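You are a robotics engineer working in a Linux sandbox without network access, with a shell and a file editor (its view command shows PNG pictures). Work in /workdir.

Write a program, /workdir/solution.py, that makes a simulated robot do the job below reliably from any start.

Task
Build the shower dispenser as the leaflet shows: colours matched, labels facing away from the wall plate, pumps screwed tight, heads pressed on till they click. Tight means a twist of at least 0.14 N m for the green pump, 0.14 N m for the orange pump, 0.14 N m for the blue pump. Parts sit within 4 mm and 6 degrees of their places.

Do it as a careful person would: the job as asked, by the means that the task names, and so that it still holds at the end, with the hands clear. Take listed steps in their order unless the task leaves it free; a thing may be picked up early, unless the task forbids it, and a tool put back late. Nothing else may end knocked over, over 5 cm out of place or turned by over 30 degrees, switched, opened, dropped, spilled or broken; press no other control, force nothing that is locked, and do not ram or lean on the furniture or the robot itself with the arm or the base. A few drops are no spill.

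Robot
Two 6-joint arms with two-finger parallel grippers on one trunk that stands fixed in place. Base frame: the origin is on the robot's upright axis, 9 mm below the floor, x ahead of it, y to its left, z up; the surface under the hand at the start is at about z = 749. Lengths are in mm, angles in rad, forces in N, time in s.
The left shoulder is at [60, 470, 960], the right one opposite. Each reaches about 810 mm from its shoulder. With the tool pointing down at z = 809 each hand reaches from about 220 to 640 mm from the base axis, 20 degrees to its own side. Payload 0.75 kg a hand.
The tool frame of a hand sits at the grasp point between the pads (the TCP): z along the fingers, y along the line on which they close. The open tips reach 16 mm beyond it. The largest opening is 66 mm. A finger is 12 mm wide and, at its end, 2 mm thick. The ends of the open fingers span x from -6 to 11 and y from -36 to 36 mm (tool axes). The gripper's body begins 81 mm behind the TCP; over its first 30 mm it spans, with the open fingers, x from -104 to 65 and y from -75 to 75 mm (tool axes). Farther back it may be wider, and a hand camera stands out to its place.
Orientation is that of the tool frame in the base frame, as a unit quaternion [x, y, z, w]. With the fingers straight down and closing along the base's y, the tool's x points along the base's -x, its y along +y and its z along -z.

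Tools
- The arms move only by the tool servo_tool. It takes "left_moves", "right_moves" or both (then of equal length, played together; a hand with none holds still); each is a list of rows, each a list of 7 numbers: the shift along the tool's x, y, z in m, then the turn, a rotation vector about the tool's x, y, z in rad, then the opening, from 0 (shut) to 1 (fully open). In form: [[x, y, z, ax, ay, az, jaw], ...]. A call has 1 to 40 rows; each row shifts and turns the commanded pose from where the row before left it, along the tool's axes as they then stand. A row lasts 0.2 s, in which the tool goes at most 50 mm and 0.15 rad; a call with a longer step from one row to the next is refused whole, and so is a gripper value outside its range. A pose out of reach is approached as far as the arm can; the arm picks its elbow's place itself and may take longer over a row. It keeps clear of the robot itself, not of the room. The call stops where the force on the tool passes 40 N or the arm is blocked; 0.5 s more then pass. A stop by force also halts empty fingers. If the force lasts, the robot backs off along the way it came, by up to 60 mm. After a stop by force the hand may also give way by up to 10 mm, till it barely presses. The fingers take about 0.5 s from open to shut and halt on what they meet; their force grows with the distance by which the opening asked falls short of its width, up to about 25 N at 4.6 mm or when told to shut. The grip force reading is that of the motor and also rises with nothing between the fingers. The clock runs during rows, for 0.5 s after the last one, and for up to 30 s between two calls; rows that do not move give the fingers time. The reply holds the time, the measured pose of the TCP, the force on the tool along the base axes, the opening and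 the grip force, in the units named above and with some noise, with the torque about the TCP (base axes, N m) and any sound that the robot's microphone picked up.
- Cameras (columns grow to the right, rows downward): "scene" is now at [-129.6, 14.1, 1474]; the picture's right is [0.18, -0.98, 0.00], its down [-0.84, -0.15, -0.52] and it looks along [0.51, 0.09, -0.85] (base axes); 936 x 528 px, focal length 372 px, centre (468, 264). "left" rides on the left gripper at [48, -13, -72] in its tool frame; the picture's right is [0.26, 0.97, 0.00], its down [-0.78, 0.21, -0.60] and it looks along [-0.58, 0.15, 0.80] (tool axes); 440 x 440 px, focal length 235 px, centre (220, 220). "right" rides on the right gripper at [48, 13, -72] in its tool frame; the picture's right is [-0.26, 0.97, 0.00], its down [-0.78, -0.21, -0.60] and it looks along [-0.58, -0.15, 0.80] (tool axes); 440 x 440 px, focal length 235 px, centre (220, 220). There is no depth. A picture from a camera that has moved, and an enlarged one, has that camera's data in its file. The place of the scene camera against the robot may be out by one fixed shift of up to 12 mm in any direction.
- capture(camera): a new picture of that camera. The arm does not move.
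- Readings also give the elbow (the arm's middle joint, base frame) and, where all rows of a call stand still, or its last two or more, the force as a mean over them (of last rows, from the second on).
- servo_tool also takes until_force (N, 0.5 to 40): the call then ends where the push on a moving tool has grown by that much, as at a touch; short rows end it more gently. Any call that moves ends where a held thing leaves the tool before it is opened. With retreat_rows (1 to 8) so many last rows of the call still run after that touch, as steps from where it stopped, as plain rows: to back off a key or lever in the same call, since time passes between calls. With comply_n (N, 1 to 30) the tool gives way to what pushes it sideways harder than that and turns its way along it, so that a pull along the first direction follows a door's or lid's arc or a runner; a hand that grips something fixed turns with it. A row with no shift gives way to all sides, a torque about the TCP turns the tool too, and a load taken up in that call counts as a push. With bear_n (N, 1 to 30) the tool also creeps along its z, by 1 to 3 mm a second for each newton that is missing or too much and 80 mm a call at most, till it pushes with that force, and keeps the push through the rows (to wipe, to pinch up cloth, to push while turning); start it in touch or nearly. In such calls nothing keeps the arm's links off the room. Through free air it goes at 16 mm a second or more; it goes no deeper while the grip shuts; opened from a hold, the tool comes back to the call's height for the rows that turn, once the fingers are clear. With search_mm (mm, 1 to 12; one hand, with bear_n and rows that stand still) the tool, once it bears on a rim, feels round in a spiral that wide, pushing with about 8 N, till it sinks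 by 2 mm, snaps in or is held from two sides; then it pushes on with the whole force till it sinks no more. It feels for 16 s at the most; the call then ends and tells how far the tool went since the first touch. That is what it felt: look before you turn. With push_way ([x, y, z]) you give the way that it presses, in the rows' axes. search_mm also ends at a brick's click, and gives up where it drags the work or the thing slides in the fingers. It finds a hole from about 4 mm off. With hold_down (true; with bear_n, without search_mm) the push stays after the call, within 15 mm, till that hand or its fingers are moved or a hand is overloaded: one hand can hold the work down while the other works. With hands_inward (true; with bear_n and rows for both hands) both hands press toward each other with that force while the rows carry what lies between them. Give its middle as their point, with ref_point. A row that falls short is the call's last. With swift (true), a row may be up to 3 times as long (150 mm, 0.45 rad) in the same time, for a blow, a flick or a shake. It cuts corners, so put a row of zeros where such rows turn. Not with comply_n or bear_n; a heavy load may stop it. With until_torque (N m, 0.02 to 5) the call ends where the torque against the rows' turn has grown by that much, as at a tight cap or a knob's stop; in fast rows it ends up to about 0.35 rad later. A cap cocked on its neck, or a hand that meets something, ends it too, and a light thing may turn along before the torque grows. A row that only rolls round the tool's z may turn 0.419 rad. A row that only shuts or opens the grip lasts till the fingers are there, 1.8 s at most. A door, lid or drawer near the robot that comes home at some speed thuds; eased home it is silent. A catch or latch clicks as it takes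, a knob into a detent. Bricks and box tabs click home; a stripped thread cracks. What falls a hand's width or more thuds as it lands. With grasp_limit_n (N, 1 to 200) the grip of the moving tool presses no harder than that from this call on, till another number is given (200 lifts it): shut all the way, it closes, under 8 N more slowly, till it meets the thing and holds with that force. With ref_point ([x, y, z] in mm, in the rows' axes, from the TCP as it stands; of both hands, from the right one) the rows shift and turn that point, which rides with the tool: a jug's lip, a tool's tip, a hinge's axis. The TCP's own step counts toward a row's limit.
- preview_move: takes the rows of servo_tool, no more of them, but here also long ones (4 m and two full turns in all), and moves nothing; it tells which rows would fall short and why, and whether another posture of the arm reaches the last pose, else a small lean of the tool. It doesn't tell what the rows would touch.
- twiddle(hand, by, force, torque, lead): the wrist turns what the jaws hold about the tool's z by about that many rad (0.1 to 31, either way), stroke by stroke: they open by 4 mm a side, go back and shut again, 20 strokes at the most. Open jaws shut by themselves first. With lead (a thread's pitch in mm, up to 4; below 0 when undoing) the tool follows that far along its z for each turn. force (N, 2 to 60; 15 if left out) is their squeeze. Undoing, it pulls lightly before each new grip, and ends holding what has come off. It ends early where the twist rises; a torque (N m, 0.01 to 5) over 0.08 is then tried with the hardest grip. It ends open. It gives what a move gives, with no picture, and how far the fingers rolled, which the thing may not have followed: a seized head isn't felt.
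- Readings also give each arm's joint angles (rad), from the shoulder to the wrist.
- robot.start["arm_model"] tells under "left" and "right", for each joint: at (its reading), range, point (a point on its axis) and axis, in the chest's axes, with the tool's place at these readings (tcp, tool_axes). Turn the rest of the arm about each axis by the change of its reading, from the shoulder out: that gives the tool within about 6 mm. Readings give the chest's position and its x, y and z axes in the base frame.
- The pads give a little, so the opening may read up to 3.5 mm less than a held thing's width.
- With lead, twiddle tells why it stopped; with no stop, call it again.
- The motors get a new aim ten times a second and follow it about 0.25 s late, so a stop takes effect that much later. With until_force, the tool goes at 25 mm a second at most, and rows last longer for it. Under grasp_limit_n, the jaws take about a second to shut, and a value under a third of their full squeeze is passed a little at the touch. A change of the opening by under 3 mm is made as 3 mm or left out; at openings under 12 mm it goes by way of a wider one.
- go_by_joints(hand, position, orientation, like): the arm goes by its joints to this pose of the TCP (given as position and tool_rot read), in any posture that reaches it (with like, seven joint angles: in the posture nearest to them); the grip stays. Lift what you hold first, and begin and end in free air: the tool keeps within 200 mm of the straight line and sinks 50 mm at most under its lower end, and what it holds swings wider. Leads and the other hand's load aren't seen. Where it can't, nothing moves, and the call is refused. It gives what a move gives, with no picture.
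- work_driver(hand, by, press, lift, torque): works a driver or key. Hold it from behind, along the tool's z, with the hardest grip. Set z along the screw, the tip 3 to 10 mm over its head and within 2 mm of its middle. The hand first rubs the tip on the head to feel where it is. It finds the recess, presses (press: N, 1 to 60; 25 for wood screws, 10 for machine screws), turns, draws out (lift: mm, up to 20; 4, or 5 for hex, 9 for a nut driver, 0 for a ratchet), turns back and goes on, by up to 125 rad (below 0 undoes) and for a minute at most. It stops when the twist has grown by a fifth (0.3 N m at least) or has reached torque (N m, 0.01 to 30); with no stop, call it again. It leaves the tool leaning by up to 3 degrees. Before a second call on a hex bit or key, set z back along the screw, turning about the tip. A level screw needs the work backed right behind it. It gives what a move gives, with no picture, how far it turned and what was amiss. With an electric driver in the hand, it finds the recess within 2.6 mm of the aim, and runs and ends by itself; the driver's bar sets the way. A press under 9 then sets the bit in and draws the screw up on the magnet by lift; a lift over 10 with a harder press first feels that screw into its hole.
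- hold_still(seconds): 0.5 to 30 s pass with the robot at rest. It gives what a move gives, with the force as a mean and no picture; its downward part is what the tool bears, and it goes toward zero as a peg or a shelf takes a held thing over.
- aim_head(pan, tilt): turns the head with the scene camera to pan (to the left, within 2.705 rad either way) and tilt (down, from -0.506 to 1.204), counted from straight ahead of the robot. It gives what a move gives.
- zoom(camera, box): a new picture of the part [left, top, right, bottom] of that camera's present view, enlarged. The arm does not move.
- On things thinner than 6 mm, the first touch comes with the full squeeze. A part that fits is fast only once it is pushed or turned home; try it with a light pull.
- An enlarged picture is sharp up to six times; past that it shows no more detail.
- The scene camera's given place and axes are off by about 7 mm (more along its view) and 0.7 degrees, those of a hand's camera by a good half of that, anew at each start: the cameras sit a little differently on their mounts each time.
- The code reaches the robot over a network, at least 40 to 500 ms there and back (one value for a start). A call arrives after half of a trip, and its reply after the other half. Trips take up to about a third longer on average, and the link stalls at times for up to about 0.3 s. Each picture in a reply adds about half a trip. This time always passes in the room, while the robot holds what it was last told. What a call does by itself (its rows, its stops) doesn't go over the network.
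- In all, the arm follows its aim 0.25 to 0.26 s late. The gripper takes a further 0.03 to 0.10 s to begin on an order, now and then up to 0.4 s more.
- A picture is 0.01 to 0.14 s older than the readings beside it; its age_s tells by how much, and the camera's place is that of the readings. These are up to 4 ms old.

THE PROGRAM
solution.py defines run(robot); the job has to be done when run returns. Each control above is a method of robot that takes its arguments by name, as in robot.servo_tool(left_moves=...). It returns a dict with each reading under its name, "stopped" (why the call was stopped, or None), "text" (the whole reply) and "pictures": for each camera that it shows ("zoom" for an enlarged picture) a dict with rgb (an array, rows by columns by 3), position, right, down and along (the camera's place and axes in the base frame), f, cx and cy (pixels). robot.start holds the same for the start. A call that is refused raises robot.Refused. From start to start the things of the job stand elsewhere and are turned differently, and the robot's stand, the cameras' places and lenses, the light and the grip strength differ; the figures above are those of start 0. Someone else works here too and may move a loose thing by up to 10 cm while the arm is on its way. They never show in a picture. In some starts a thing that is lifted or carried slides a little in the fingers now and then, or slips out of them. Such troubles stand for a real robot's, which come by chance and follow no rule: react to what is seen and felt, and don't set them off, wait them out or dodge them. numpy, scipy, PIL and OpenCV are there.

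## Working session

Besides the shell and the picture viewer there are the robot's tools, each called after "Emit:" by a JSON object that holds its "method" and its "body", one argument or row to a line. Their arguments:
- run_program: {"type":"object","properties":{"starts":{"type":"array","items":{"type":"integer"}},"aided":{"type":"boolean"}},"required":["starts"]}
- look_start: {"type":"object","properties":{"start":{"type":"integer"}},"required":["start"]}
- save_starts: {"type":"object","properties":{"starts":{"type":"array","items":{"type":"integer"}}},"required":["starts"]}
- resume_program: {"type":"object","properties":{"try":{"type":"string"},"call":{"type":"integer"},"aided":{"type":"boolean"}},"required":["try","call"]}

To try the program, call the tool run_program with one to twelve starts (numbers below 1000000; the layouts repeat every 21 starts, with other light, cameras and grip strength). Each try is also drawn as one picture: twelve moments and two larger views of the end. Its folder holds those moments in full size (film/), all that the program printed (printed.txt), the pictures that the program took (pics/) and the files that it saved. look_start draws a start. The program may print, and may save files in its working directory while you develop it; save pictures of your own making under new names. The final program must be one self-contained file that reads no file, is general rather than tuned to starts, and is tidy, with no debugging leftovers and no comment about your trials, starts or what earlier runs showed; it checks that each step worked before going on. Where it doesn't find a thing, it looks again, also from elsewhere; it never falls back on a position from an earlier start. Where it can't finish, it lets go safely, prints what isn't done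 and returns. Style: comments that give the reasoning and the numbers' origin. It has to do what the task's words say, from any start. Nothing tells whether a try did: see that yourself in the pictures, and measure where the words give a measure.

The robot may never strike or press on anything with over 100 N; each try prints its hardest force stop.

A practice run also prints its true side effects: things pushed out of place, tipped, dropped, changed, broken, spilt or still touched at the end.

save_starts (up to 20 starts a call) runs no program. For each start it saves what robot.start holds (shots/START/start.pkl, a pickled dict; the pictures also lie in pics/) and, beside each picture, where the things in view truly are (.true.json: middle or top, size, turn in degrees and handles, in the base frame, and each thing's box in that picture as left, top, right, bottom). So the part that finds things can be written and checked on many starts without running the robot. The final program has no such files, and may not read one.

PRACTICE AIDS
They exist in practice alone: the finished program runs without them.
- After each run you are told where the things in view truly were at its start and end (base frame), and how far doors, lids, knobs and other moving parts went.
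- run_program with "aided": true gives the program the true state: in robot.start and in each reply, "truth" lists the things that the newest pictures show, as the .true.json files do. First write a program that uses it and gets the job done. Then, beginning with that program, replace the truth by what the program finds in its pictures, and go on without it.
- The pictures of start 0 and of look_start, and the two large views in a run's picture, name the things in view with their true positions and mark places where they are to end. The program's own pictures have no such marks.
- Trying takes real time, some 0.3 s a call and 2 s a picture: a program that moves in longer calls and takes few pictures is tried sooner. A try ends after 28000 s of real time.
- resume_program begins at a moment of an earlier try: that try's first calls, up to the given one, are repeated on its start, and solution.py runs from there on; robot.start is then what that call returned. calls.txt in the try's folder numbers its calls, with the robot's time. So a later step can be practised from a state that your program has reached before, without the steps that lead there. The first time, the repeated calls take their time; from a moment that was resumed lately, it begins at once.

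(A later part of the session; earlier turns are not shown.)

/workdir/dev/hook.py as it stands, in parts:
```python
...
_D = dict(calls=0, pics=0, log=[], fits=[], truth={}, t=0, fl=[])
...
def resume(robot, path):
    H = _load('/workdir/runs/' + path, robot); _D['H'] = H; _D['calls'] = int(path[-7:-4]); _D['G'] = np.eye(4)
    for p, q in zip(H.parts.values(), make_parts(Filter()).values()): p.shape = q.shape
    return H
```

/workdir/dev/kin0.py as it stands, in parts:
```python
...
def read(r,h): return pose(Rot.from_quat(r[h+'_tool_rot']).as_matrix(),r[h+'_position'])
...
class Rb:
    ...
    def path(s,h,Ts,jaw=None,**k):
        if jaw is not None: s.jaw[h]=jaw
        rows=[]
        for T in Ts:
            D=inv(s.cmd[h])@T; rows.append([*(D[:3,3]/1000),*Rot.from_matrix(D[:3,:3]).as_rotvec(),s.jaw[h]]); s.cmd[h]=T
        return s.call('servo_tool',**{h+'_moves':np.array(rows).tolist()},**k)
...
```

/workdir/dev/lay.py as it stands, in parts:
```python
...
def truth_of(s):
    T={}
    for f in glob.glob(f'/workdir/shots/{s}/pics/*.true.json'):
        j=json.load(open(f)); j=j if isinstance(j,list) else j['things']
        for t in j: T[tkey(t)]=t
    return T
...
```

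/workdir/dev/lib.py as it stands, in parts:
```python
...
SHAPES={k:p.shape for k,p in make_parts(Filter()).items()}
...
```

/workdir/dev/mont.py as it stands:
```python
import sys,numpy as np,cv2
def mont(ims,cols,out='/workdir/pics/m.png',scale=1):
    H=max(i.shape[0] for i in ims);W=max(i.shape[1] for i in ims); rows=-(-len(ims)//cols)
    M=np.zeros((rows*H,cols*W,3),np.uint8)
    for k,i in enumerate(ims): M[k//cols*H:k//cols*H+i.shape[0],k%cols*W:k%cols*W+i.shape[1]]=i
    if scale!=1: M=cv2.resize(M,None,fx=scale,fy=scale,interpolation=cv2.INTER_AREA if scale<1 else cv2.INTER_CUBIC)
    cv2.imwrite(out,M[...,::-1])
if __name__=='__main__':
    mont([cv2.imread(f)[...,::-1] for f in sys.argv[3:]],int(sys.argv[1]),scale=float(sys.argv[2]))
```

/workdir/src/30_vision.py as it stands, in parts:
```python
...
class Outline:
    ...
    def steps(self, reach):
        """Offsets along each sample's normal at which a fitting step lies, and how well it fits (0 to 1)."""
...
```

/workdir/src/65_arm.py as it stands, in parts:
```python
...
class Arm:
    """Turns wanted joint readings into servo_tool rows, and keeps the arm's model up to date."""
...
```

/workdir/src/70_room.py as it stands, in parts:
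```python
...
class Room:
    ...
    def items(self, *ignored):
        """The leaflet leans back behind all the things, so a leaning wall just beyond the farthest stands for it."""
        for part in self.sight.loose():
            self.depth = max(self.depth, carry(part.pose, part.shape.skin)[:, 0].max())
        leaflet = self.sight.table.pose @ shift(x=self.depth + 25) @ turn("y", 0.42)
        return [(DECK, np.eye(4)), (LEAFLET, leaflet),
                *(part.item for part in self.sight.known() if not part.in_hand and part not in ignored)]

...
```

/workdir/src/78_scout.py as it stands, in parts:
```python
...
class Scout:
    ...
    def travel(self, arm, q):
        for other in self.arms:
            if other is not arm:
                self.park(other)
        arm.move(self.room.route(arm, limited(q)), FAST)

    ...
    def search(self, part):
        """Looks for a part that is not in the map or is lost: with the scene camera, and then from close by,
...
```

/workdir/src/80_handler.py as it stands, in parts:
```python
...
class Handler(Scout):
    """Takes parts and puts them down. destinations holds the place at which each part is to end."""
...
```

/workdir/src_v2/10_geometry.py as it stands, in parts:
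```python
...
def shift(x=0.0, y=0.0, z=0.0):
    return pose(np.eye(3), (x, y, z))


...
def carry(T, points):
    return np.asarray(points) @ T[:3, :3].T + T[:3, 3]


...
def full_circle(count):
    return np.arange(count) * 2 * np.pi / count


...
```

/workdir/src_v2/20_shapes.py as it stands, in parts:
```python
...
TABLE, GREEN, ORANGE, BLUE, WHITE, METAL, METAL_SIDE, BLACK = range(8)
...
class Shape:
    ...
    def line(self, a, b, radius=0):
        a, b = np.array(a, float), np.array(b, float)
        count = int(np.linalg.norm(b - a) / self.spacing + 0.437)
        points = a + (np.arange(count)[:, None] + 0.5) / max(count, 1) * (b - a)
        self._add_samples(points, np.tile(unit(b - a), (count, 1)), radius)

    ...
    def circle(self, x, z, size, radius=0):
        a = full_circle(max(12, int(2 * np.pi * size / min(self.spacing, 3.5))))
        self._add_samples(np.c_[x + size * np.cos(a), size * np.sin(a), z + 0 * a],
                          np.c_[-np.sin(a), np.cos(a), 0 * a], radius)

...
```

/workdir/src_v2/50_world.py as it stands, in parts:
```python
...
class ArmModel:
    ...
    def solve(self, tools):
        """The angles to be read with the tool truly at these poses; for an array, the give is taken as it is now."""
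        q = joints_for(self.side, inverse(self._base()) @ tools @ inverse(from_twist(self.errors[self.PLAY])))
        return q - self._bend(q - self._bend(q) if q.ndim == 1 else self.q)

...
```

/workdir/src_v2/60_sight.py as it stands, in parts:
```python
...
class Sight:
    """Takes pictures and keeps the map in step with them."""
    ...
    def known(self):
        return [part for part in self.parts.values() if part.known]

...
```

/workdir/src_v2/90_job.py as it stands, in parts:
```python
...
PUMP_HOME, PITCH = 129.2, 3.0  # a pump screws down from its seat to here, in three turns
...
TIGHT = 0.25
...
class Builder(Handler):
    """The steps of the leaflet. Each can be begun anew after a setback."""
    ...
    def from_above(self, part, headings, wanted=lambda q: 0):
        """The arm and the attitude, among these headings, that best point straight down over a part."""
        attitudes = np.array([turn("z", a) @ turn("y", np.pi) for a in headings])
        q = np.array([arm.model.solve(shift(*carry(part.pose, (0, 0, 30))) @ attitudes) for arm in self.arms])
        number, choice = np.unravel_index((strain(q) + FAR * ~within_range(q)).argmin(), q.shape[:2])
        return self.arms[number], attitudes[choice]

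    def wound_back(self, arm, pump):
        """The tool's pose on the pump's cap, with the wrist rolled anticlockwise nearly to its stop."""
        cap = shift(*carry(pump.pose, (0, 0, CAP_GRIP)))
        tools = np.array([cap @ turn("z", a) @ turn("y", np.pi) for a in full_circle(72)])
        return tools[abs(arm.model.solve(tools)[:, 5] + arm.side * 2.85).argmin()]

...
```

```bash
cd /workdir && cat src/90_job.py; cat dev/hook.py
```

```text
# ---------------------------------------------------------------------------------------------
# The job
# ---------------------------------------------------------------------------------------------

# How each kind of part goes on, in heights above a bottle's bottom, as measured on built-up parts.
#   seat:   where it comes to rest by its own weight
#   rim:    the edge that it has to get past
#   levels: those of its own sections that can catch on that edge, in the order in which they meet it
#   slack:  how far off the middle it may be there
#   lever:  how far from its middle it can hang on that edge
#   drop:   how far above its seat it is let go, so that the fingertips touch nothing
Fitting = collections.namedtuple("Fitting", "seat rim levels slack lever drop")
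PUMP_HOME, PITCH = 129.2, 3.0  # a pump screws down from its seat to here, in three turns
FITTINGS = {"bottle": Fitting(0, LIP - FLOOR, [0], 1.2, 12, 0),
            "plate": Fitting(102.5, MOUTH, [PLATE_UNDERSIDE], 0.7, 75, 0.5),
            "collar": Fitting(119.5, MOUTH, [0], 0.7, 12, 4.5),
            "pump": Fitting(138, MOUTH, [TUBE_END, -21, 0], 1, 12, 1),
            "head": Fitting(PUMP_HOME + STEM_TOP - 4, PUMP_HOME + STEM_TOP, [0], 0.7, 0, 0)}
POCKET_PLAY = np.array([0.4, 0.4, 0.05, 0.005, 0.005, 0.015])
CAP_GRIP = 20.5  # height of the TCP above a cap's lower rim, at which the tips stay clear of the collar
# The twist to screw to (N m): the task's 0.14, the wrist's friction of 0.03, and twice the reading's noise.
TIGHT = 0.25
SPOUT_SLACK = np.radians(2.5)  # under half of the task's 6 degrees
FINISHED_SHAPE = block_shape((-118, -34, 0), (118, 32, 165), TABLE)


class Necks:
    """The frame, level with the bottles' bottoms, that best fits their three mouths as they lean in the pockets."""

    def __init__(self, bottles):
        self.bottles = bottles

    @property
    def pose(self):
        mouths = np.array([carry(bottle.pose, (0, 0, MOUTH)) for bottle in self.bottles])
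        along = turn("z", np.arctan2(*(mouths[2] - mouths[0])[1::-1]))
        misses = mouths @ along[:3, :3] - [(x, 0, MOUTH) for x in STATION.values()]
        return along @ shift(*(misses.min(0) + misses.max(0)) / 2)


class Builder(Handler):
    """The steps of the leaflet. Each can be begun anew after a setback."""

    def __init__(self, robot):
        super().__init__(robot)
        self.bracket, self.site = self.parts["bracket", METAL], Place(self.table, np.eye(4))
        self.destinations[self.bracket] = self.site
        for (kind, material), part in self.parts.items():
            if fitting := FITTINGS.get(kind):
                seat = shift(STATION.get(material, 0), POCKET_Y, FLOOR + fitting.seat)
                self.destinations[part] = Place(self.site, seat, fitting.rim - fitting.seat - fitting.levels[0] + 5)

    def steps(self):
        def each(task, action):
            return [(task.format(name), functools.partial(action, colour)) for colour, name in COLOURS.items()]

        return [("find the parts", self.take_stock), ("stand the bracket within reach", self.place_bracket),
                *each("put the {} bottle in", self.fit_bottle), ("put the neck plate on", self.fit_plate),
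                *each("put the {} collar on", self.fit_collar), *each("put the {} pump in", self.fit_pump),
                *each("screw the {} pump tight", self.screw_pump), *each("press the {} head on", self.fit_head)]

    def persist(self, task, action):
        """Tries a step until it works, freeing the hands after each setback. Returns whether it did."""
        for _ in range(7):
            try:
                action()
                trace("stage", self, task)
                return True
            except Setback as setback:
                print(f"Trying to {task}: {setback}")
                trace("setback", self, setback)
            for arm in 2 * self.arms:
                with contextlib.suppress(Setback):
                    if arm.held:
                        self.free_hand(arm)
        return False

    def take_stock(self):
        self.survey()
        for arm in self.arms[::-1]:
            self.calibrate(arm)
        for part in self.parts.values():
            # What stays hidden now is looked for again when its turn comes, with fewer things on the table.
            with contextlib.suppress(Setback):
                if not part.known:
                    self.search(part)

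    def can_take(self, part, items):
        planner = Planner(self.room, part, None, grasps_for(part.kind))
        return (planner.costs(Place(part, np.eye(4)), items) + planner.dislike).min() < 6

    def choose_site(self):
        """The best pose for the bracket on the table. One hand has to point straight down over every pocket,
        to screw and to press; the other should reach there too, and few things should have to make way."""
        bracket, table = self.bracket, self.table.pose
        poses = np.array([shift(x, y) @ turn("z", a)
                          for x, y, a in grid(np.arange(280, 560, 20), np.arange(-440, 441, 20), full_circle(24))])
        pockets = placed_balls(poses, np.array([(x, 0, 0) for x in STATION.values()]))
        radii = np.array([np.linalg.norm((pockets - arm.model.shoulder[:3, 3])[..., :2], axis=-1) for arm in self.arms])
        keep = (radii.max(2).min(0) < 510) & (radii.min((0, 2)) > 300)
        poses, costs = poses[keep], np.maximum(radii.max((0, 2)) - 700, 0)[keep] / 35
        outline = placed_balls(table @ poses, grid(np.linspace(-118, 118, 9), (-32, 0, 32), (10,)))
        fixed = self.room.items(*self.sight.loose())
        costs[(clearance(fixed, outline, 70) < 0) | (self.sight.inside_rim(outline).min(1) < 55)] = np.inf
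        for part in self.clearable(bracket):
            crowding = 1 / (1 + np.exp(clearance([part.item], outline, 55 if part.kind == "plate" else 40) / 6))
            costs += crowding * (RELAY_COST if self.can_take(part, self.room.items(part)) else 2 * CLEARING_COST)
        planner = Planner(self.room, bracket, None, grasps_for("bracket"))
        taking = planner.costs(Place(bracket, np.eye(4)), fixed)
        putting = np.array([reach_costs(arm, bracket, (table @ poses)[:, None] @ planner.tools, LIFT) for arm in self.arms])
        costs += np.minimum((taking + putting).min((0, 2)), taking.min() + putting.min((0, 2)) + CLEARING_COST)
        trace("say", "SITE", costs.min(), poses[costs.argmin()][:2, 3], np.degrees(heading(poses[costs.argmin()])))
        if not np.isfinite(costs.min()):
            raise Setback("there is no place to take the bracket to")
        return poses[costs.argmin()]

    def crowds_site(self, part):
        """Whether the part lies where the dispenser will stand, or so close that no hand will get at it."""
        finished = FINISHED_SHAPE, self.site.pose
        if clearance([finished], carry(part.pose, part.shape.skin), 30 if part.kind == "bottle" else 15) < 0:
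            return True
        fixed = self.room.items(self.bracket, *self.sight.loose())
        return part.kind != "bottle" and self.can_take(part, fixed) and not self.can_take(part, [*fixed, finished])

    def place_bracket(self):
        bracket = self.bracket
        bracket.movable, self.room.reserved = True, []
        if bracket in self.lost or not bracket.known:
            self.search(bracket)
        self.site.local = self.choose_site()
        self.room.reserved = [(bracket, (FINISHED_SHAPE, self.site.pose))]
        for part in self.clearable(bracket):
            if self.crowds_site(part):
                self.put_aside(part)
        self.set_down(*self.bring(bracket, self.site))
        bracket.movable = False

    def shaken(self):
        """Tells the map that the dispenser was touched, so that its parts may have shifted within their play."""
        self.kalman.loosen(self.bracket, 0.2 * TOUCHED)
        for part in self.sight.known():
            if part.holder is self.bracket:
                self.kalman.loosen(part, POCKET_PLAY)

    def feed(self, arm, place, level, holder):
        """Lowers the held part until its section at this level is past the rim.

        The arm lands about as far off as the parts have play. So it hops: it lines up just above the
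        rim, dips, and sees by how deep the part got whether it has to hop again.
        """
        part = arm.held
        fitting = FITTINGS[part.kind]
        entry = fitting.rim - fitting.seat - level
        for _ in range(8):
            arm.move(arm.line_to(self.above(arm, place, entry + 10)), SLOW)
            verdicts = self.check_grip(arm, [holder])
            if verdicts[holder] is False and not any(verdicts[other] for other in verdicts if other.footing is self.bracket):
                raise Setback(f"the {holder.name} is not where it was")
            if part.shape.reach < 40:
                self.check_grip(arm, close_on=np.vstack([part.surroundings(8), part.surroundings(8) - (0, 0, 25)]))
            point = carry(part.local, (0, 0, level))
            home_in(arm, self.above(arm, place, entry + 3), fitting.slack, point)
            arm.move([arm.nearest(self.above(arm, place, entry - 7), point)], CREEP, touching=True)
            self.shaken()
            self.check_grip(arm, parts=[part])
            depth = entry + place.pose[2, 3] - part.pose[2, 3] - lean(part.pose) * fitting.lever
            trace("say", "FEED", part.name, part.pose[:3, 3] - place.pose[:3, 3] - (0, 0, entry), np.degrees(lean(part.pose)).round(1), "depth %.1f" % depth)
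            if depth > 2.3:
                return
        raise Setback(f"the {part.name} does not go in")

    def inspect(self, part, arm=None):
        """Whether a part of the dispenser is seen where the map has it, by this hand or else from two other sides."""
        eyes = []
        while len(eyes) < 3:
            if eyes or not arm:
                arm = self.view(carry(part.pose, part.shape.skin), 140 + part.shape.reach, eyes)
            eyes.append(arm.camera.pose[:3, 3])
            if self.look(arm, [part])[1][part] or self.look(arm, [part], part.surroundings(12))[1][part]:
                return True
        return False

    def sits_near(self, part, holder, place, arm=None):
        """Whether the part is seen at its place or stuck on the way there. If so, it rides on its holder in the map."""
        last = part.pose
        for height, sigma in ((0, [1.5, 1.5, 2, 0.03, 0.03, 0.08]), (min(place.travel, 30) / 2, [4, 4, 10, 0.15, 0.15, 0.2])):
            self.kalman.reset(part, holder, inverse(holder.pose) @ shift(z=height) @ place.pose, sigma)
            if self.inspect(part, None if height else arm):
                self.lost.discard(part)
                return True
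        self.kalman.reset(part, None, last, MOVED)
        self.lost.add(part)
        return False

    def fit(self, part, holder, base, local):
        """Puts a part on at a pose in the base's frame, and sees that it sits there."""
        fitting, place = FITTINGS[part.kind], Place(base, local, self.destinations[part].travel)
        # A part that left the fingers right above its place may have fallen into it.
        fell = part in self.lost and np.linalg.norm((part.pose - place.pose)[:2, 3]) < 20
        if not (fell and self.sits_near(part, holder, place)):
            arm, place = self.bring(part, place)
            with venture(arm):
                for level in fitting.levels:
                    self.feed(arm, place, level, holder)
                arm.move(arm.line_to(self.above(arm, place, fitting.drop)), CREEP, touching=True)
            trace("say", "DOWN", part.pose[:3, 3] - place.pose[:3, 3])
            self.release(arm)
            self.lost.add(part)
            self.shaken()
            withdraw(arm)
            if not self.sits_near(part, holder, place, arm):
                raise Setback(f"the {part.name} is not at its place")
        miss = inverse(place.pose) @ part.pose
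        trace("say", "RESULT", part.name, to_twist(miss) * (1, 1, 1, 57, 57, 57))
        if abs(miss[:3, 3]).max() > 4 or lean(miss) > np.radians(8):
            raise Setback(f"the {part.name} does not sit right")
        self.kalman.pin(part, holder, inverse(holder.pose) @ place.pose, [0.7, 0.7, 0.4, 0.008, 0.008, FREE])

    def fit_bottle(self, colour):
        bottle = self.parts["bottle", colour]
        if not any(part.holder is self.bracket for part in self.sight.known()):
            self.survey()
            if np.linalg.norm(to_twist(inverse(self.site.pose) @ self.bracket.pose) * np.repeat((1, 75), 3)) > 30:
                self.place_bracket()
        self.fit(bottle, self.bracket, self.bracket, self.destinations[bottle].local)
        label = carry(bottle.pose, grid(np.linspace(-16, 16, 5), [-23], np.linspace(55, 100, 5)))
        camera = self.view(label, 200).camera
        picture = self.sight.picture(camera, bottle.surroundings(20))
        shown = picture.label_at(picture.pixels(carry(inverse(camera.pose), label)))
        trace("say", "LABEL", (shown == colour).mean(), (shown == BLACK).mean())
        if (shown == colour).sum() > 0.6 * (shown != BLACK).sum():
            bottle.local = bottle.local @ turn("z", np.pi)
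            raise Setback(f"the label of the {bottle.name} faces the wall plate")

    def fit_plate(self):
        necks = Necks([self.parts["bottle", colour] for colour in COLOURS])
        self.fit(self.parts["plate", METAL], self.bracket, necks, shift(z=FITTINGS["plate"].seat))

    def fit_collar(self, colour):
        bottle = self.parts["bottle", colour]
        self.fit(self.parts["collar", colour], bottle, bottle, shift(z=FITTINGS["collar"].seat))

    def fit_pump(self, colour):
        bottle = self.parts["bottle", colour]
        self.fit(self.parts["pump", colour], bottle, bottle, shift(z=FITTINGS["pump"].seat))

    def from_above(self, part, headings, wanted=lambda q: 0):
        """The arm and the attitude, among these headings, that best point straight down over a part."""
        attitudes = np.array([turn("z", a) @ turn("y", np.pi) for a in headings])
        q = np.array([arm.model.solve(shift(*carry(part.pose, (0, 0, 30))) @ attitudes) for arm in self.arms])
        number, choice = np.unravel_index((strain(q) + FAR * ~within_range(q)).argmin(), q.shape[:2])
        return self.arms[number], attitudes[choice]

    def wound_back(self, arm, pump):
        """The tool's pose on the pump's cap, with the wrist rolled anticlockwise nearly to its stop."""
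        cap = shift(*carry(pump.pose, (0, 0, CAP_GRIP)))
        tools = np.array([cap @ turn("z", a) @ turn("y", np.pi) for a in full_circle(72)])
        return tools[abs(arm.model.solve(tools)[:, 5] + arm.side * 2.85).argmin()]

    @staticmethod
    def tighten(arm):
        """Turns on in small steps, bearing down so that the dispenser does not turn along. Returns the twist reached."""
        arm.play([arm.q] * 3, touching=True, pushes=[3, 6, 8])
        for _ in range(9):
            twists = []
            for angle in (0.04, 0, 0):
                arm.roll(angle)
                twists.append(arm.twist)
            trace("say", "TWIST", *np.round(twists, 2))
            if np.mean(twists) > TIGHT:
                break
        return np.mean(twists)

    def screw_pump(self, colour):
        """Screws a pump down in strokes of nearly a turn, until the twist rises with its cap on the collar."""
        pump, stroke = self.parts["pump", colour], 5.7
        arm = self.from_above(pump, full_circle(4))[0]
        arm.jaw = 48
        self.travel(arm, arm.model.solve(shift(z=50) @ self.wound_back(arm, pump)))
        if self.look(arm, [pump])[1][pump] is False and not self.inspect(pump):
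            raise Setback(f"the {pump.name} is not where it was")
        with venture(arm):
            for _ in range(6):
                tool = self.wound_back(arm, pump)
                arm.move([arm.model.solve(shift(z=22) @ tool)], FAST)
                settle(arm, tool, 0.9, (0, 0, 10))
                arm.set_jaw(0)
                if arm.opening < 29:
                    raise Setback(f"the fingers missed the {pump.name}")
                end = arm.nearest(shift(z=-PITCH * stroke / (2 * np.pi)) @ arm.model.pose, (0, 0, 10))
                end[5] = arm.q[5] + arm.side * stroke
                resisted = arm.play(np.linspace(arm.q, end, MOST_ROWS + 1)[1:], touching=True, until_torque=0.1)
                twist = self.tighten(arm) if resisted or arm.twist > 0.15 else 0
                arm.play([arm.q], touching=True)
                arm.set_jaw(48)
                arm.move(arm.line_to(shift(z=25) @ arm.model.pose), SLOW)
                self.shaken()
                self.kalman.loosen(pump, [0.2, 0.2, 3, 0.005, 0.005, 0])
                self.look(arm, [pump])
                trace("say", "SCREW", pump.name, pump.local[:3, 3], resisted and resisted[:20], "%.2f" % twist)
                if twist > TIGHT and pump.local[2, 3] < PUMP_HOME + 2.5:
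                    return withdraw(arm)
        raise Setback(f"the {pump.name} does not get tight")

    def spout_error(self, head):
        """How far the spout is turned from facing straight away from the wall plate."""
        return heading(inverse(self.bracket.pose) @ head.pose)

    def look_down_on(self, head):
        """Brings a hand, pointing straight down, to above a head, and sees how that is turned."""
        arm, attitude = self.from_above(head, heading(head.pose) + np.pi * np.array([-0.5, 0.5]))
        arm.jaw = 50
        self.travel(arm, arm.model.solve(shift(*carry(head.pose, (0, 0, 60))) @ attitude))
        self.look(arm, [head])
        if not self.look(arm, close_on=head.surroundings(15))[1][head] and not self.inspect(head):
            self.kalman.hand_over(head, None)
            self.lost.add(head)
            raise Setback(f"the {head.name} is not on its pump")
        trace("say", "SPOUT", head.name, "%.1f" % np.degrees(self.spout_error(head)), head.local[:3, 3])
        return arm, attitude

    def turn_spout(self, arm, attitude, head):
        """Turns a head that sits loosely on its stem; once it has clicked, it is locked to the pump."""
        error, arm.jaw = self.spout_error(head), 36
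        with venture(arm):
            settle(arm, shift(*carry(head.pose, (0, 0, TIP_REACH + 4))) @ attitude, 0.8, (0, 0, 10))
            arm.set_jaw(0)
            arm.move([arm.q + arm.side * error * np.eye(6)[5]], CREEP, touching=True)
            arm.set_jaw(36)
        arm.move(arm.line_to(shift(z=40) @ arm.model.pose), SLOW)
        head.local = head.local @ turn("z", -error)
        self.kalman.loosen(head, [0.1, 0.1, 0.5, 0.005, 0.005, 0.08])
        self.shaken()

    def press(self, arm, attitude, head):
        """Presses on a head with the nearly shut fingertips, harder and harder, until its click is heard."""
        tool = shift(*carry(head.pose, (0, 0, HEAD_TOP))) @ attitude @ shift(*-TIPS)
        arm.set_jaw(6)
        with venture(arm):
            settle(arm, shift(z=3) @ tool, 1)
            arm.move([arm.nearest(shift(z=-1) @ tool, TIPS)], CREEP, touching=True)
        tool = shift(*carry(arm.model.pose, TIPS) - carry(tool, TIPS)) @ tool
        for push in range(4, 38, 3):
            # The wrist takes back what the big joints give sideways, which would tip the dispenser over.
            level = shift(z=arm.model.pose[2, 3] - tool[2, 3]) @ tool
            q = np.r_[arm.model.solve(level)[:3], arm.nearest(level, TIPS, wrist_only=True)[3:]]
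            stopped = arm.play([q] * 2, touching=True, pushes=(push - 1.5, push))
            clicked = re.search("heard.*(snap|click)", arm.reply["text"])
            trace("say", "PRESS", push, carry(arm.model.pose, TIPS) - carry(tool, TIPS), arm.reply[arm.name + "_ft_force"])
            if clicked or stopped or np.linalg.norm((carry(arm.model.pose, TIPS) - carry(tool, TIPS))[:2]) > 7:
                break
        if not stopped:
            arm.play([q] * 3, touching=True, pushes=(0.6 * push, 0.3 * push, 1))
        arm.move(arm.line_to(shift(z=25) @ tool), SLOW)
        self.kalman.loosen(head, [0.1, 0.1, 4, 0.005, 0.005, 0.03])
        self.shaken()
        return clicked

    def fit_head(self, colour):
        head, pump = self.parts["head", colour], self.parts["pump", colour]
        if head.holder is not pump:
            facing_out = turn("z", heading(inverse(pump.pose) @ self.bracket.pose))
            self.fit(head, pump, pump, shift(z=FITTINGS["head"].seat - PUMP_HOME) @ facing_out)
        for _ in range(4):
            arm, attitude = self.look_down_on(head)
            if abs(self.spout_error(head)) < SPOUT_SLACK:
                break
            self.turn_spout(arm, attitude, head)
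        else:
            raise Setback(f"the spout of the {head.name} does not come round")
        if not self.press(arm, attitude, head):
            raise Setback(f"the {head.name} has not clicked")
        self.look_down_on(head)


def run(robot):
    builder = Builder(robot)
    steps = builder.steps()
    while steps and builder.persist(*steps[0]):
        del steps[0]
    for arm in builder.arms:
        builder.persist(f"take the {arm.name} hand away", functools.partial(builder.park, arm))
    print("Not done: " + ", ".join(task for task, _ in steps) if steps else "The dispenser is built.")

# ---- dev hooks ----
import pickle, time, traceback, os
np.set_printoptions(precision=1, suppress=True, linewidth=200)
_D = dict(calls=0, pics=0, log=[], fits=[], truth={}, t=0, fl=[])
_COL = {'shampoo':1,'conditioner':2,'body':3,'green':1,'orange':2,'blue':3,'dispenser':METAL,'neck':METAL}
_F = None
def say(*a):
    global _F
    if _F is None: _F = open('trace.txt', 'w', buffering=1)
    print('%3d %5.0f' % (_D['calls'], _D['t']), *a, file=_F)
def _deg(v): return np.r_[v[:3], np.degrees(v[3:])]
def _nm(p): return (p.name[0] if p.material <= 3 else '') + p.kind[:2]
class _Logged:
    def __init__(s, robot): s._r = robot; s.start = robot.start; s.Refused = robot.Refused
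    def __getstate__(s): return {'x': 1}
    def __setstate__(s, d): pass
    def __getattr__(s, n):
        if n.startswith('_'): raise AttributeError(n)
        def f(**k):
            _D['calls'] += 1
            r = getattr(s._r, n)(**k); _D['t'] = r.get('t', _D['t'])
            for t in r.get('truth', []) or []:
                w = t['name'].split()
                if w[-1] != 'leaflet': _D['truth'][w[-1], _COL[w[0]]] = dict(t, call=_D['calls'])
            _D['log'].append((n, k, {a: b for a, b in r.items() if a != 'pictures'}))
            extra = [l for l in r['text'].split('\n') if not l.startswith(('t:', 'left_', 'right_', 'chest', 'head pan', 'left joints', 'right joints'))]
            if n not in ('capture', 'zoom') and (extra or r['stopped']): say('   <', n, r['stopped'], extra)
            return r
        return f
def trace(kind, *a):
    if kind == 'raw':
        pic, bal, f, c, fg = a; pic.id = '%03d' % _D['calls']; os.makedirs('bal', exist_ok=True)
        cv2.imwrite('bal/%s.png' % pic.id, np.clip(bal * 120 + .5, 0, 255).astype(np.uint8), [cv2.IMWRITE_PNG_COMPRESSION, 1]); pic.args = (f, c, fg)
    elif kind in ('follow', 'found'):
        cam, pic, part, fit = a
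        if fit.seen > 0:
            names = {id(p.shape): k for k, p in _D['H'].parts.items()}
            _D['fits'].append(dict(kind=kind, pic=pic.id, args=pic.args, cam=cam.name, part=(part.kind, part.material), guess=fit.guess, cov=fit.covariance, pose=fit.pose, held=part.holder is not None,
                quality=fit.quality, seen=fit.seen, surprise=fit.surprise, campose=cam.pose, q=cam.holder.q if cam.holder else None, others=[(names.get(id(s)), T) for s, T in fit.others]))
            if fit.seen > 40: _D['fl'].append('%s%s:%.2f' % ('+' if kind == 'found' else '', _nm(part), fit.quality) + ('!%.0f' % fit.surprise if fit.surprise > 12 else ''))
    elif kind == 'look':
        H, arm, v = a
        say('  look', arm.name[0] if arm else 's', ' '.join(_D['fl']), *(['LOST', [_nm(p) for p in v if v[p] is False]] if False in v.values() else []), *(['in hand', _deg(to_twist(inverse(_D['G']) @ inverse(arm.held.local)))] if arm and arm.held else [])); _D['fl'].clear()
    elif kind == 'play':
        arm, q, r, touching = a; qr = np.delete(r[arm.name + '_joint angles'], 2); A = chain(arm.side, q)[2]; B = chain(arm.side, qr)[2]
        _D['log'][-1][2].update(want=q, aim=arm.aim.copy(), way=arm.way.copy(), touching=touching)
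        say('    mv', arm.name[0], 'T' if touching else ' ', B[:3, 3].round(0), 'miss', B[:3, 3] - A[:3, 3], ((qr - q) * 1e3).round().astype(int), 'F', np.round(r[arm.name + '_ft_force']).astype(int), 'op', r[arm.name + '_opening'])
    elif kind == 'plan':
        H, part, arm, g, c = a; tool = part.pose @ g.tool
        say(' plan', part.name, arm.name, 'w', g.width, 'at', tool[:3, 3], 'tilt %.0f' % np.degrees(np.pi - lean(tool)), 'q', arm.model.solve(tool), 'cost %.1f' % c)
    elif kind == 'gripped':
        H, part, arm, g = a; _D['G'] = g.tool; say(' gripped', part.name, arm.opening, 'of', g.width, 'force', arm.reply[arm.name + '_gripper_force'])
    elif kind == 'bring':
        H, part, arm, place, goal = a; say(' bring', part.name, 'GOAL' if goal else 'relay', place.pose[:3, 3], '%.0f' % np.degrees(heading(place.pose)))
    elif kind == 'stage':
        H, name = a; say('STAGE', name, 'cpu %.0f' % time.process_time()); 
        try: pickle.dump(_dump(H), open('state_%03d.pkl' % _D['calls'], 'wb'))
        except Exception as e: say('no state', e)
    elif kind == 'say': say(' ', *a)
    elif kind == 'route':
        if a[0] > 0.4: say('  TIGHT route %.2f' % a[0])
    elif kind == 'setback':
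        say('SETBACK', a[1], [f.name for f in traceback.extract_tb(a[1].__traceback__)][1:]); trace('stage', a[0], 'setback')
def _dump(o, memo=None):
    import io
    class P(pickle.Pickler):
        def persistent_id(s, x):
            if isinstance(x, _Logged): return 'robot'
            if isinstance(x, type) and globals().get(x.__name__) is x and x.__name__ != 'Rotation': return x.__name__
            for n in ('DECK', 'LEAFLET'):
                if x is globals()[n]: return n
    b = io.BytesIO(); P(b).dump(o); return b.getvalue()
def _load(path, robot):
    import io
    class U(pickle.Unpickler):
        def persistent_load(s, n): return robot if n == 'robot' else globals()[n]
    return U(io.BytesIO(pickle.load(open(path, 'rb')))).load()
_init = Scout.__init__
def _init2(s, robot): _D['H'] = s; _init(s, robot)
Scout.__init__ = _init2
_run = run
def run(robot):
    robot = _Logged(robot)
    try: (globals().get('experiment') or _run)(robot)
    except Exception: say(traceback.format_exc()); print(traceback.format_exc()[-700:])
    finally: pickle.dump(dict(log=_D['log'], fits=_D['fits']), open('log.pkl', 'wb'))

def resume(robot, path):
    H = _load('/workdir/runs/' + path, robot); _D['H'] = H; _D['calls'] = int(path[-7:-4]); _D['G'] = np.eye(4)
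    for p, q in zip(H.parts.values(), make_parts(Filter()).values()): p.shape = q.shape
    return H
```

```bash
cd /workdir && cat dev/lib.py dev/lay.py dev/s.py dev/build.py dev/g.sh dev/sub.py; ls shots | head -30; ls runs/035_start1 | head -20; nproc
```

```text
import glob,sys,pickle,time,types
sys.path.insert(0,'/workdir/dev')
from mont import mont
TR=[]
def trace(*a):
    if a[0]=='raw': a[1].bal=a[2]
    else: TR.append(a)
for _f in sorted(glob.glob('/workdir/src/*.py')): exec(compile(open(_f).read(),_f,'exec'))
np.set_printoptions(precision=1,suppress=True,linewidth=200)
COL={'shampoo':1,'conditioner':2,'body':3,'green':1,'orange':2,'blue':3,'dispenser':METAL,'neck':METAL}
def tkey(t):
    w=t['name'].split(); return w[-1],(WHITE if w[-1]=='leaflet' else COL[w[0]])
def terr(part,t):
    T=part.pose; c=carry(T,part.shape.middle); return np.r_[c-t['centre'],0 if part.round else (np.degrees(heading(T))-t['yaw']+(90 if part.kind=='plate' else 180))%(180 if part.kind=='plate' else 360)-(90 if part.kind=='plate' else 180),np.degrees(lean(T))-t['tilt']]
def rgb_of(pic):
    L,G,O,B,_=pic.signals; l=np.exp(L); g=l+G*2/3; r=g+O; b=l+B*2/3
    return np.clip(255*(np.clip(np.dstack([r,g,b])-.04,0,9)*[.56,.54,.49])**.8,0,255).astype(np.uint8)
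def overlay(sight,cam,pic,sc=1,parts=None):
    im=to_im(pic,sc)
    for p in parts or sight.known():
        o=Outline(pic,p.shape,inverse(cam.pose)@p.pose,sight._others(cam,p))
        for u,v in (o.pixels+.5)*sc-.5: cv2.circle(im,(int(round(u*8)),int(round(v*8))),6,(255,0,255),-1,cv2.LINE_AA,3)
    return im
class Replay:
    def __init__(s,log): s.log=log; s.i=0; s.start=log[0][2]
    def __getattr__(s,n):
        def f(**k):
            while s.log[s.i][0]!=n: s.i+=1
            s.i+=1; return s.log[s.i-1][2]
        return f

SHAPES={k:p.shape for k,p in make_parts(Filter()).items()}
def load(run):
    run=sorted(glob.glob(f'/workdir/runs/*{run}'))[-1]; return run,pickle.load(open(run+'/log.pkl','rb'))
def load_pic(run,f):
    bal=cv2.imread(f"{run}/bal/{f['pic']}.png").astype(np.float32)/120; a=f['args']
    if len(a)==2 and f.get('cam','scene')!='scene': a=(*a,FG[f['cam']])
    p=Picture(bal,*a); p.bal=bal; return p
_st=pickle.load(open('/workdir/shots/0/start.pkl','rb'))
FG={h:Arm(types.SimpleNamespace(start=_st,capture=lambda camera:_st),Filter(),h).camera.fingers(66) for h in('left','right')}
def others_of(f): return [(SHAPES[k] if k else DECK,T) for k,T in f['others']]
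def draw(im,pic,shape,T,others,sc):
    o=Outline(pic,shape,T,others)
    if len(o)==0: return
    off,st=o.steps(3); noise=np.hypot(.45,.15*o.scale)[:,None]; m=(st*np.exp(-(off/noise/1.2)**2/2)).sum(1); w=m/(m+.1); unc=o.uncovered()
    for (u,v),a,b in zip((o.pixels+.5)*sc-.5,w,unc): cv2.circle(im,(int(round(u*8)),int(round(v*8))),7,(255,255,0) if a>.5 else (255,0,255) if b else (90,90,90),-1,cv2.LINE_AA,3)
def to_im(pic,sc): return cv2.resize(np.clip(255*(pic.bal*[.56,.54,.49])**.8,0,255).astype(np.uint8),None,fx=sc,fy=sc,interpolation=cv2.INTER_CUBIC)
from lib import *
import json
def truth_of(s):
    T={}
    for f in glob.glob(f'/workdir/shots/{s}/pics/*.true.json'):
        j=json.load(open(f)); j=j if isinstance(j,list) else j['things']
        for t in j: T[tkey(t)]=t
    return T
if __name__=='__main__':
    print(list(truth_of(0).values())[8])
    ims=[]
    for s in range(20):
        d=pickle.load(open(f'shots/{s}/start.pkl','rb'))['pictures']['scene']; T=truth_of(s); z=T['bracket',METAL]['foot_top_z'][0] if ('bracket',METAL) in T else 741
        g=grid(np.arange(830,170,-3.),np.arange(690,-690,-3.)); P=carry(inverse(camera_pose(d)),np.c_[g,0*g[:,0]+z+8]); uv=(P[:,:2]/P[:,2:]*d['f']+(d['cx'],d['cy'])).reshape(220,460,2).astype(np.float32)
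        im=cv2.remap(d['rgb'],uv,None,cv2.INTER_LINEAR)
        for y in(470,-470):
            cv2.circle(im,(int((690-y)/3),int((830-60)/3)),int(560/3),(255,255,0),1)
        cv2.putText(im,str(s),(4,20),0,.7,(255,0,0),2); ims.append(im)
    mont(ims,4)
"""s.py runprefix : short summary of each run"""
import sys,glob,re,collections
for run in sorted(glob.glob('/workdir/runs/%s*'%sys.argv[1])):
    L=open(run+'/trace.txt').read().split('\n'); hops=collections.Counter(); out=[]; rel=0
    for l in L:
        w=l.split()
        if 'FEED' in l: hops[''.join(x[:2] for x in l.split('FEED')[1].split('[')[0].split())]+=1
        elif ' relay ' in l: rel+=1
        elif re.search('SETBACK|Error|TIGHT|thud|crack',l): out.append('\n  '+w[0]+' '+re.sub(r'stopped in row.*?: |\(the readings.*?one|<|servo_tool|None|, .stops so far.*?N.','',' '.join(w[2:])).replace("'",'')[:170]+'\n  ')
        elif re.search('ASIDE|SEARCH|SITE',l): out.append(w[0]+' '+' '.join(w[2:])[:48]+'; ')
    print(run[14:],'relays',rel,'hops',{k:v for k,v in hops.items() if v>(5 if 'pu' in k else 2)},L[-2][:10],L[-2][-8:]); print(re.sub(r'\n\s*\n','\n','  '+''.join(out)).strip('\n').rstrip())
"""build.py [final | experiment-file]"""
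import sys,glob,re
s=''.join(open(f).read().rstrip('\n')+'\n\n' for f in sorted(glob.glob('/workdir/src/*.py')))
s=re.sub(r'\n{4,}','\n\n\n',s).rstrip('\n')+'\n'
if sys.argv[1:]==['final']:
    s=re.sub(r'^ *trace\(.*\)\n','',s,flags=re.M)
else:
    s+=open('/workdir/dev/hook.py').read()
    for f in sys.argv[1:]: s+=open(f).read()
compile(s,'solution.py','exec'); open('/workdir/solution.py','w').write(s); print(len(s.split('\n')),'lines')
#!/bin/bash
# g.sh run [pattern]
r=$(ls -d /workdir/runs/*$1* | tail -1); grep -E "${2:-FEED|DOWN|RESULT|LOST|STAGE|gripped|bring|Setback|Error|  <}" $r/trace.txt | cut -c1-${W:-200}
def sub(f,a,b):
    f='/workdir/'+f; s=open(f).read(); assert s.count(a)==1,(f,a,s.count(a)); open(f,'w').write(s.replace(a,b))
0
1
10
11
12
13
14
15
16
17
18
19
2
3
4
5
6
7
8
9
bal
calls.txt
film
film.png
log.pkl
pics
printed.txt
solution.py
state_033.pkl
state_034.pkl
trace.txt
2
```

```bash
cd /workdir && python3 - <<'E'
import sys; sys.path.insert(0,'dev')
from lay import *
T=truth_of(2)
for k,t in T.items():
    if k[0] in('pump','rack','leaflet'): print(k,t)
for s in range(20):
    T=truth_of(s); print(s,len(T),[k for k in SHAPES if k not in T], np.round(T['bracket',METAL]['centre']) if ('bracket',METAL) in T else None, T['bracket',METAL]['yaw'])
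E
ls runs/*/state_0[2-6]*.pkl
```

```text
('pump', 1) {'name': 'green pump', 'centre': [395.0, -123.0, 758.0], 'size': [34.0, 34.0, 151.0], 'yaw': 79.0, 'tilt': 78, 'foot_top_z': [722.0, 794.0]}
('pump', 2) {'name': 'orange pump', 'centre': [398.0, -247.0, 750.0], 'size': [34.0, 34.0, 151.0], 'yaw': 16.0, 'tilt': 82, 'foot_top_z': [724.0, 777.0]}
('pump', 3) {'name': 'blue pump', 'centre': [592.0, -312.0, 750.0], 'size': [34.0, 34.0, 151.0], 'yaw': 97.0, 'tilt': 82, 'foot_top_z': [724.0, 777.0]}
0 14 [('rack', 4)] [467.  45. 784.] -80.0
1 15 [('rack', 4)] [ 586. -101.  776.] 116.0
2 14 [('rack', 4)] [583.  32. 773.] -101.0
3 14 [('rack', 4)] [416.  90. 774.] -82.0
4 15 [('rack', 4)] [475. -60. 780.] 1.0
5 14 [('rack', 4)] [400. 127. 767.] 148.0
6 14 [('rack', 4)] [ 432. -138.  780.] 84.0
7 13 [('rack', 4), ('collar', 2)] [450. -45. 771.] -89.0
8 13 [('rack', 4), ('pump', 1)] [553. -83. 776.] 104.0
9 15 [('rack', 4)] [505. -20. 777.] 180.0
10 14 [('rack', 4), ('head', 3)] [521.  -9. 774.] 95.0
11 14 [('rack', 4)] [462.   2. 769.] 166.0
12 14 [('rack', 4)] [ 394. -108.  783.] 67.0
13 14 [('rack', 4)] [ 552. -339.  766.] -96.0
14 14 [('rack', 4)] [ 549. -133.  771.] -80.0
15 14 [('rack', 4)] [482.  63. 783.] 85.0
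16 14 [('rack', 4)] [576. -26. 782.] -91.0
17 14 [('rack', 4)] [486. -96. 771.] -103.0
18 14 [('rack', 4)] [423. -58. 778.] -107.0
19 14 [('rack', 4)] [ 410. -197.  773.] 69.0
runs/008_start0/state_033.pkl
runs/008_start0/state_052.pkl
runs/008_start0/state_069.pkl
runs/008_start1/state_033.pkl
runs/013_start0/state_033.pkl
runs/013_start0/state_052.pkl
runs/013_start0/state_062.pkl
runs/013_start6/state_033.pkl
runs/014_start0/state_033.pkl
runs/014_start6/state_033.pkl
runs/017_start0/state_053.pkl
runs/034_start0/state_033.pkl
runs/034_start0/state_069.pkl
runs/034_start9/state_033.pkl
runs/035_start1/state_033.pkl
runs/035_start1/state_034.pkl
runs/035_start2/state_033.pkl
runs/035_start2/state_034.pkl
runs/035_start3/state_033.pkl
runs/035_start4/state_033.pkl
```

```bash
cd /workdir && cat > dev/dry.py <<'E'
"""dry.py state... : runs the planning of the whole job with a perfect robot and perfect sight"""
import glob,sys,pickle,time,types,os,re
sys.path.insert(0,'/workdir/dev')
from mont import mont
for _f in sorted(glob.glob('/workdir/src/*.py'))+['/workdir/dev/hook.py']: exec(compile(open(_f).read(),_f,'exec'))
OUT=[]
def say(*a): OUT.append(' '.join(str(x) for x in a))
_trace=trace
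def trace(kind,*a):
    if kind in('plan','bring','route') or kind=='say' and a[0] in('ASIDE','SITE','DRAG','NUDGE'): _trace(kind,*a)
    elif kind=='setback': say('SETBACK',a[1],[f.name for f in traceback.extract_tb(a[1].__traceback__)][1:])
def _play(s,path,touching=False,pushes=0.0,**o):
    s.model.q=np.array(path[-1]); s.model._located=None; s.aim=s.q
    if not s.held and s.jaw>0: s.reply[s.name+'_opening']=s.jaw
def _roll(s,a):
    if s.jaw>0: s.reply[s.name+'_opening']=s.jaw
    elif not s.held: s.reply[s.name+'_opening']=_D.get('W',34)
Arm.play,Arm.roll=_play,_roll
_grip=Handler.grip
def _grip2(s,arm,part,grasp,*a,**k): _D['W']=grasp.width; return _grip(s,arm,part,grasp,*a,**k)
Handler.grip=_grip2
class _Pic:
    def pixels(s,p): return p
    def label_at(s,p): return np.full(len(p),WHITE)
Sight.picture=lambda s,*a,**k:_Pic(); Sight.follow=lambda s,*a,**k:True; Sight.find=lambda s,*a,**k:False
Sight.panorama=lambda s:_Pic(); Sight.clues=lambda s,*a:np.zeros((0,3))
def _screw(s,c):
    p=s.parts['pump',c]; arm=s.from_above(p,full_circle(4))[0]; s.travel(arm,arm.model.solve(shift(z=50)@s.wound_back(arm,p))); p.local[2,3]=PUMP_HOME
Builder.screw_pump=_screw; Builder.press=lambda s,*a:True
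def top(H,sc=.8,title='',extra=()):
    im=np.full((int(620*sc),int(1340*sc),3),200,np.uint8)
    px=lambda P:np.c_[(670-P[:,1])*sc,(800-P[:,0])*sc].astype(np.int32)
    cv2.polylines(im,[px(H.sight.table_rim)],True,(0,0,0))
    for y in(470,-470): cv2.circle(im,tuple(px(np.array([[60,y]]))[0].tolist()),int(590*sc),(255,255,0))
    cv2.line(im,*[tuple(v.tolist()) for v in px(np.array([[H.room.depth+25,-450],[H.room.depth+25,300]]))],(255,255,255))
    for p in sorted(H.sight.known(),key=lambda p:carry(p.pose,p.shape.skin)[:,2].max()):
        for u,v in px(carry(p.pose,np.vstack([p.shape.skin,p.shape.points]))): cv2.circle(im,(int(u),int(v)),1,{1:(0,150,0),2:(255,120,0),3:(0,0,255),4:(255,255,255),5:(70,70,70)}[p.material],-1)
    for P in extra:
        for u,v in px(P): cv2.circle(im,(int(u),int(v)),1,(255,0,0),-1)
    cv2.putText(im,title,(4,20),0,.7,(255,0,0),2); return im
def state(name):
    f=sorted(glob.glob('/workdir/runs/*%s/state_*.pkl'%name),key=lambda f:(-int(f.split('/')[3][:3]),int(f.split('_')[-1][:-4])))[0][14:] if '/' not in name else name
    H=resume(None,f); 
    for a in H.arms: a.reply=dict(a.reply)
    return H
def dry(H,first=1):
    OUT.clear()
    for task,action in H.steps()[first:]:
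        try: action()
        except Setback as e:
            trace('setback',H,e); return task
if __name__=='__main__':
    ims=[]
    for name in sys.argv[1:]:
        H=state(name); t=time.time(); a=top(H,.5,name); r=dry(H)
        print(name,'FAILED '+r if r else 'ok','%.0fs'%(time.time()-t),'relays',sum(' relay ' in l for l in OUT),*[l.strip()[:int(os.environ.get('W',110))]+';' for l in OUT if re.search('ASIDE|SETBACK|SITE|TIGHT|DRAG|NUDGE',l)])
        if os.environ.get('V'): print('\n'.join(OUT))
        ims+=[a,top(H,.5)]
    mont(ims,2)
E
python3 dev/dry.py start0 start1 start2 start4
```

```text
start0 ok 25s relays 5 SITE 7.024435872054117 [360. 180.] 105.0; ASIDE plate;
start1 FAILED stand the bracket within reach 2s relays 0 SITE inf [ 280. -260.] 135.0; SETBACK there is no place to take the bracket to ['place_bracket', 'choose_site'];
start2 FAILED stand the bracket within reach 1s relays 0 SITE inf [ 280. -260.] 135.0; SETBACK there is no place to take the bracket to ['place_bracket', 'choose_site'];
start4 FAILED press the orange head on 27s relays 2 SITE 5.642612908910528 [ 300. -120.] -90.00000000000001; ASIDE plate; ASIDE orange pump; SETBACK no grasp takes the orange head to its place ['fit_head', 'fit', 'bring', 'pick', 'choose_grasp', 'chea;
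```

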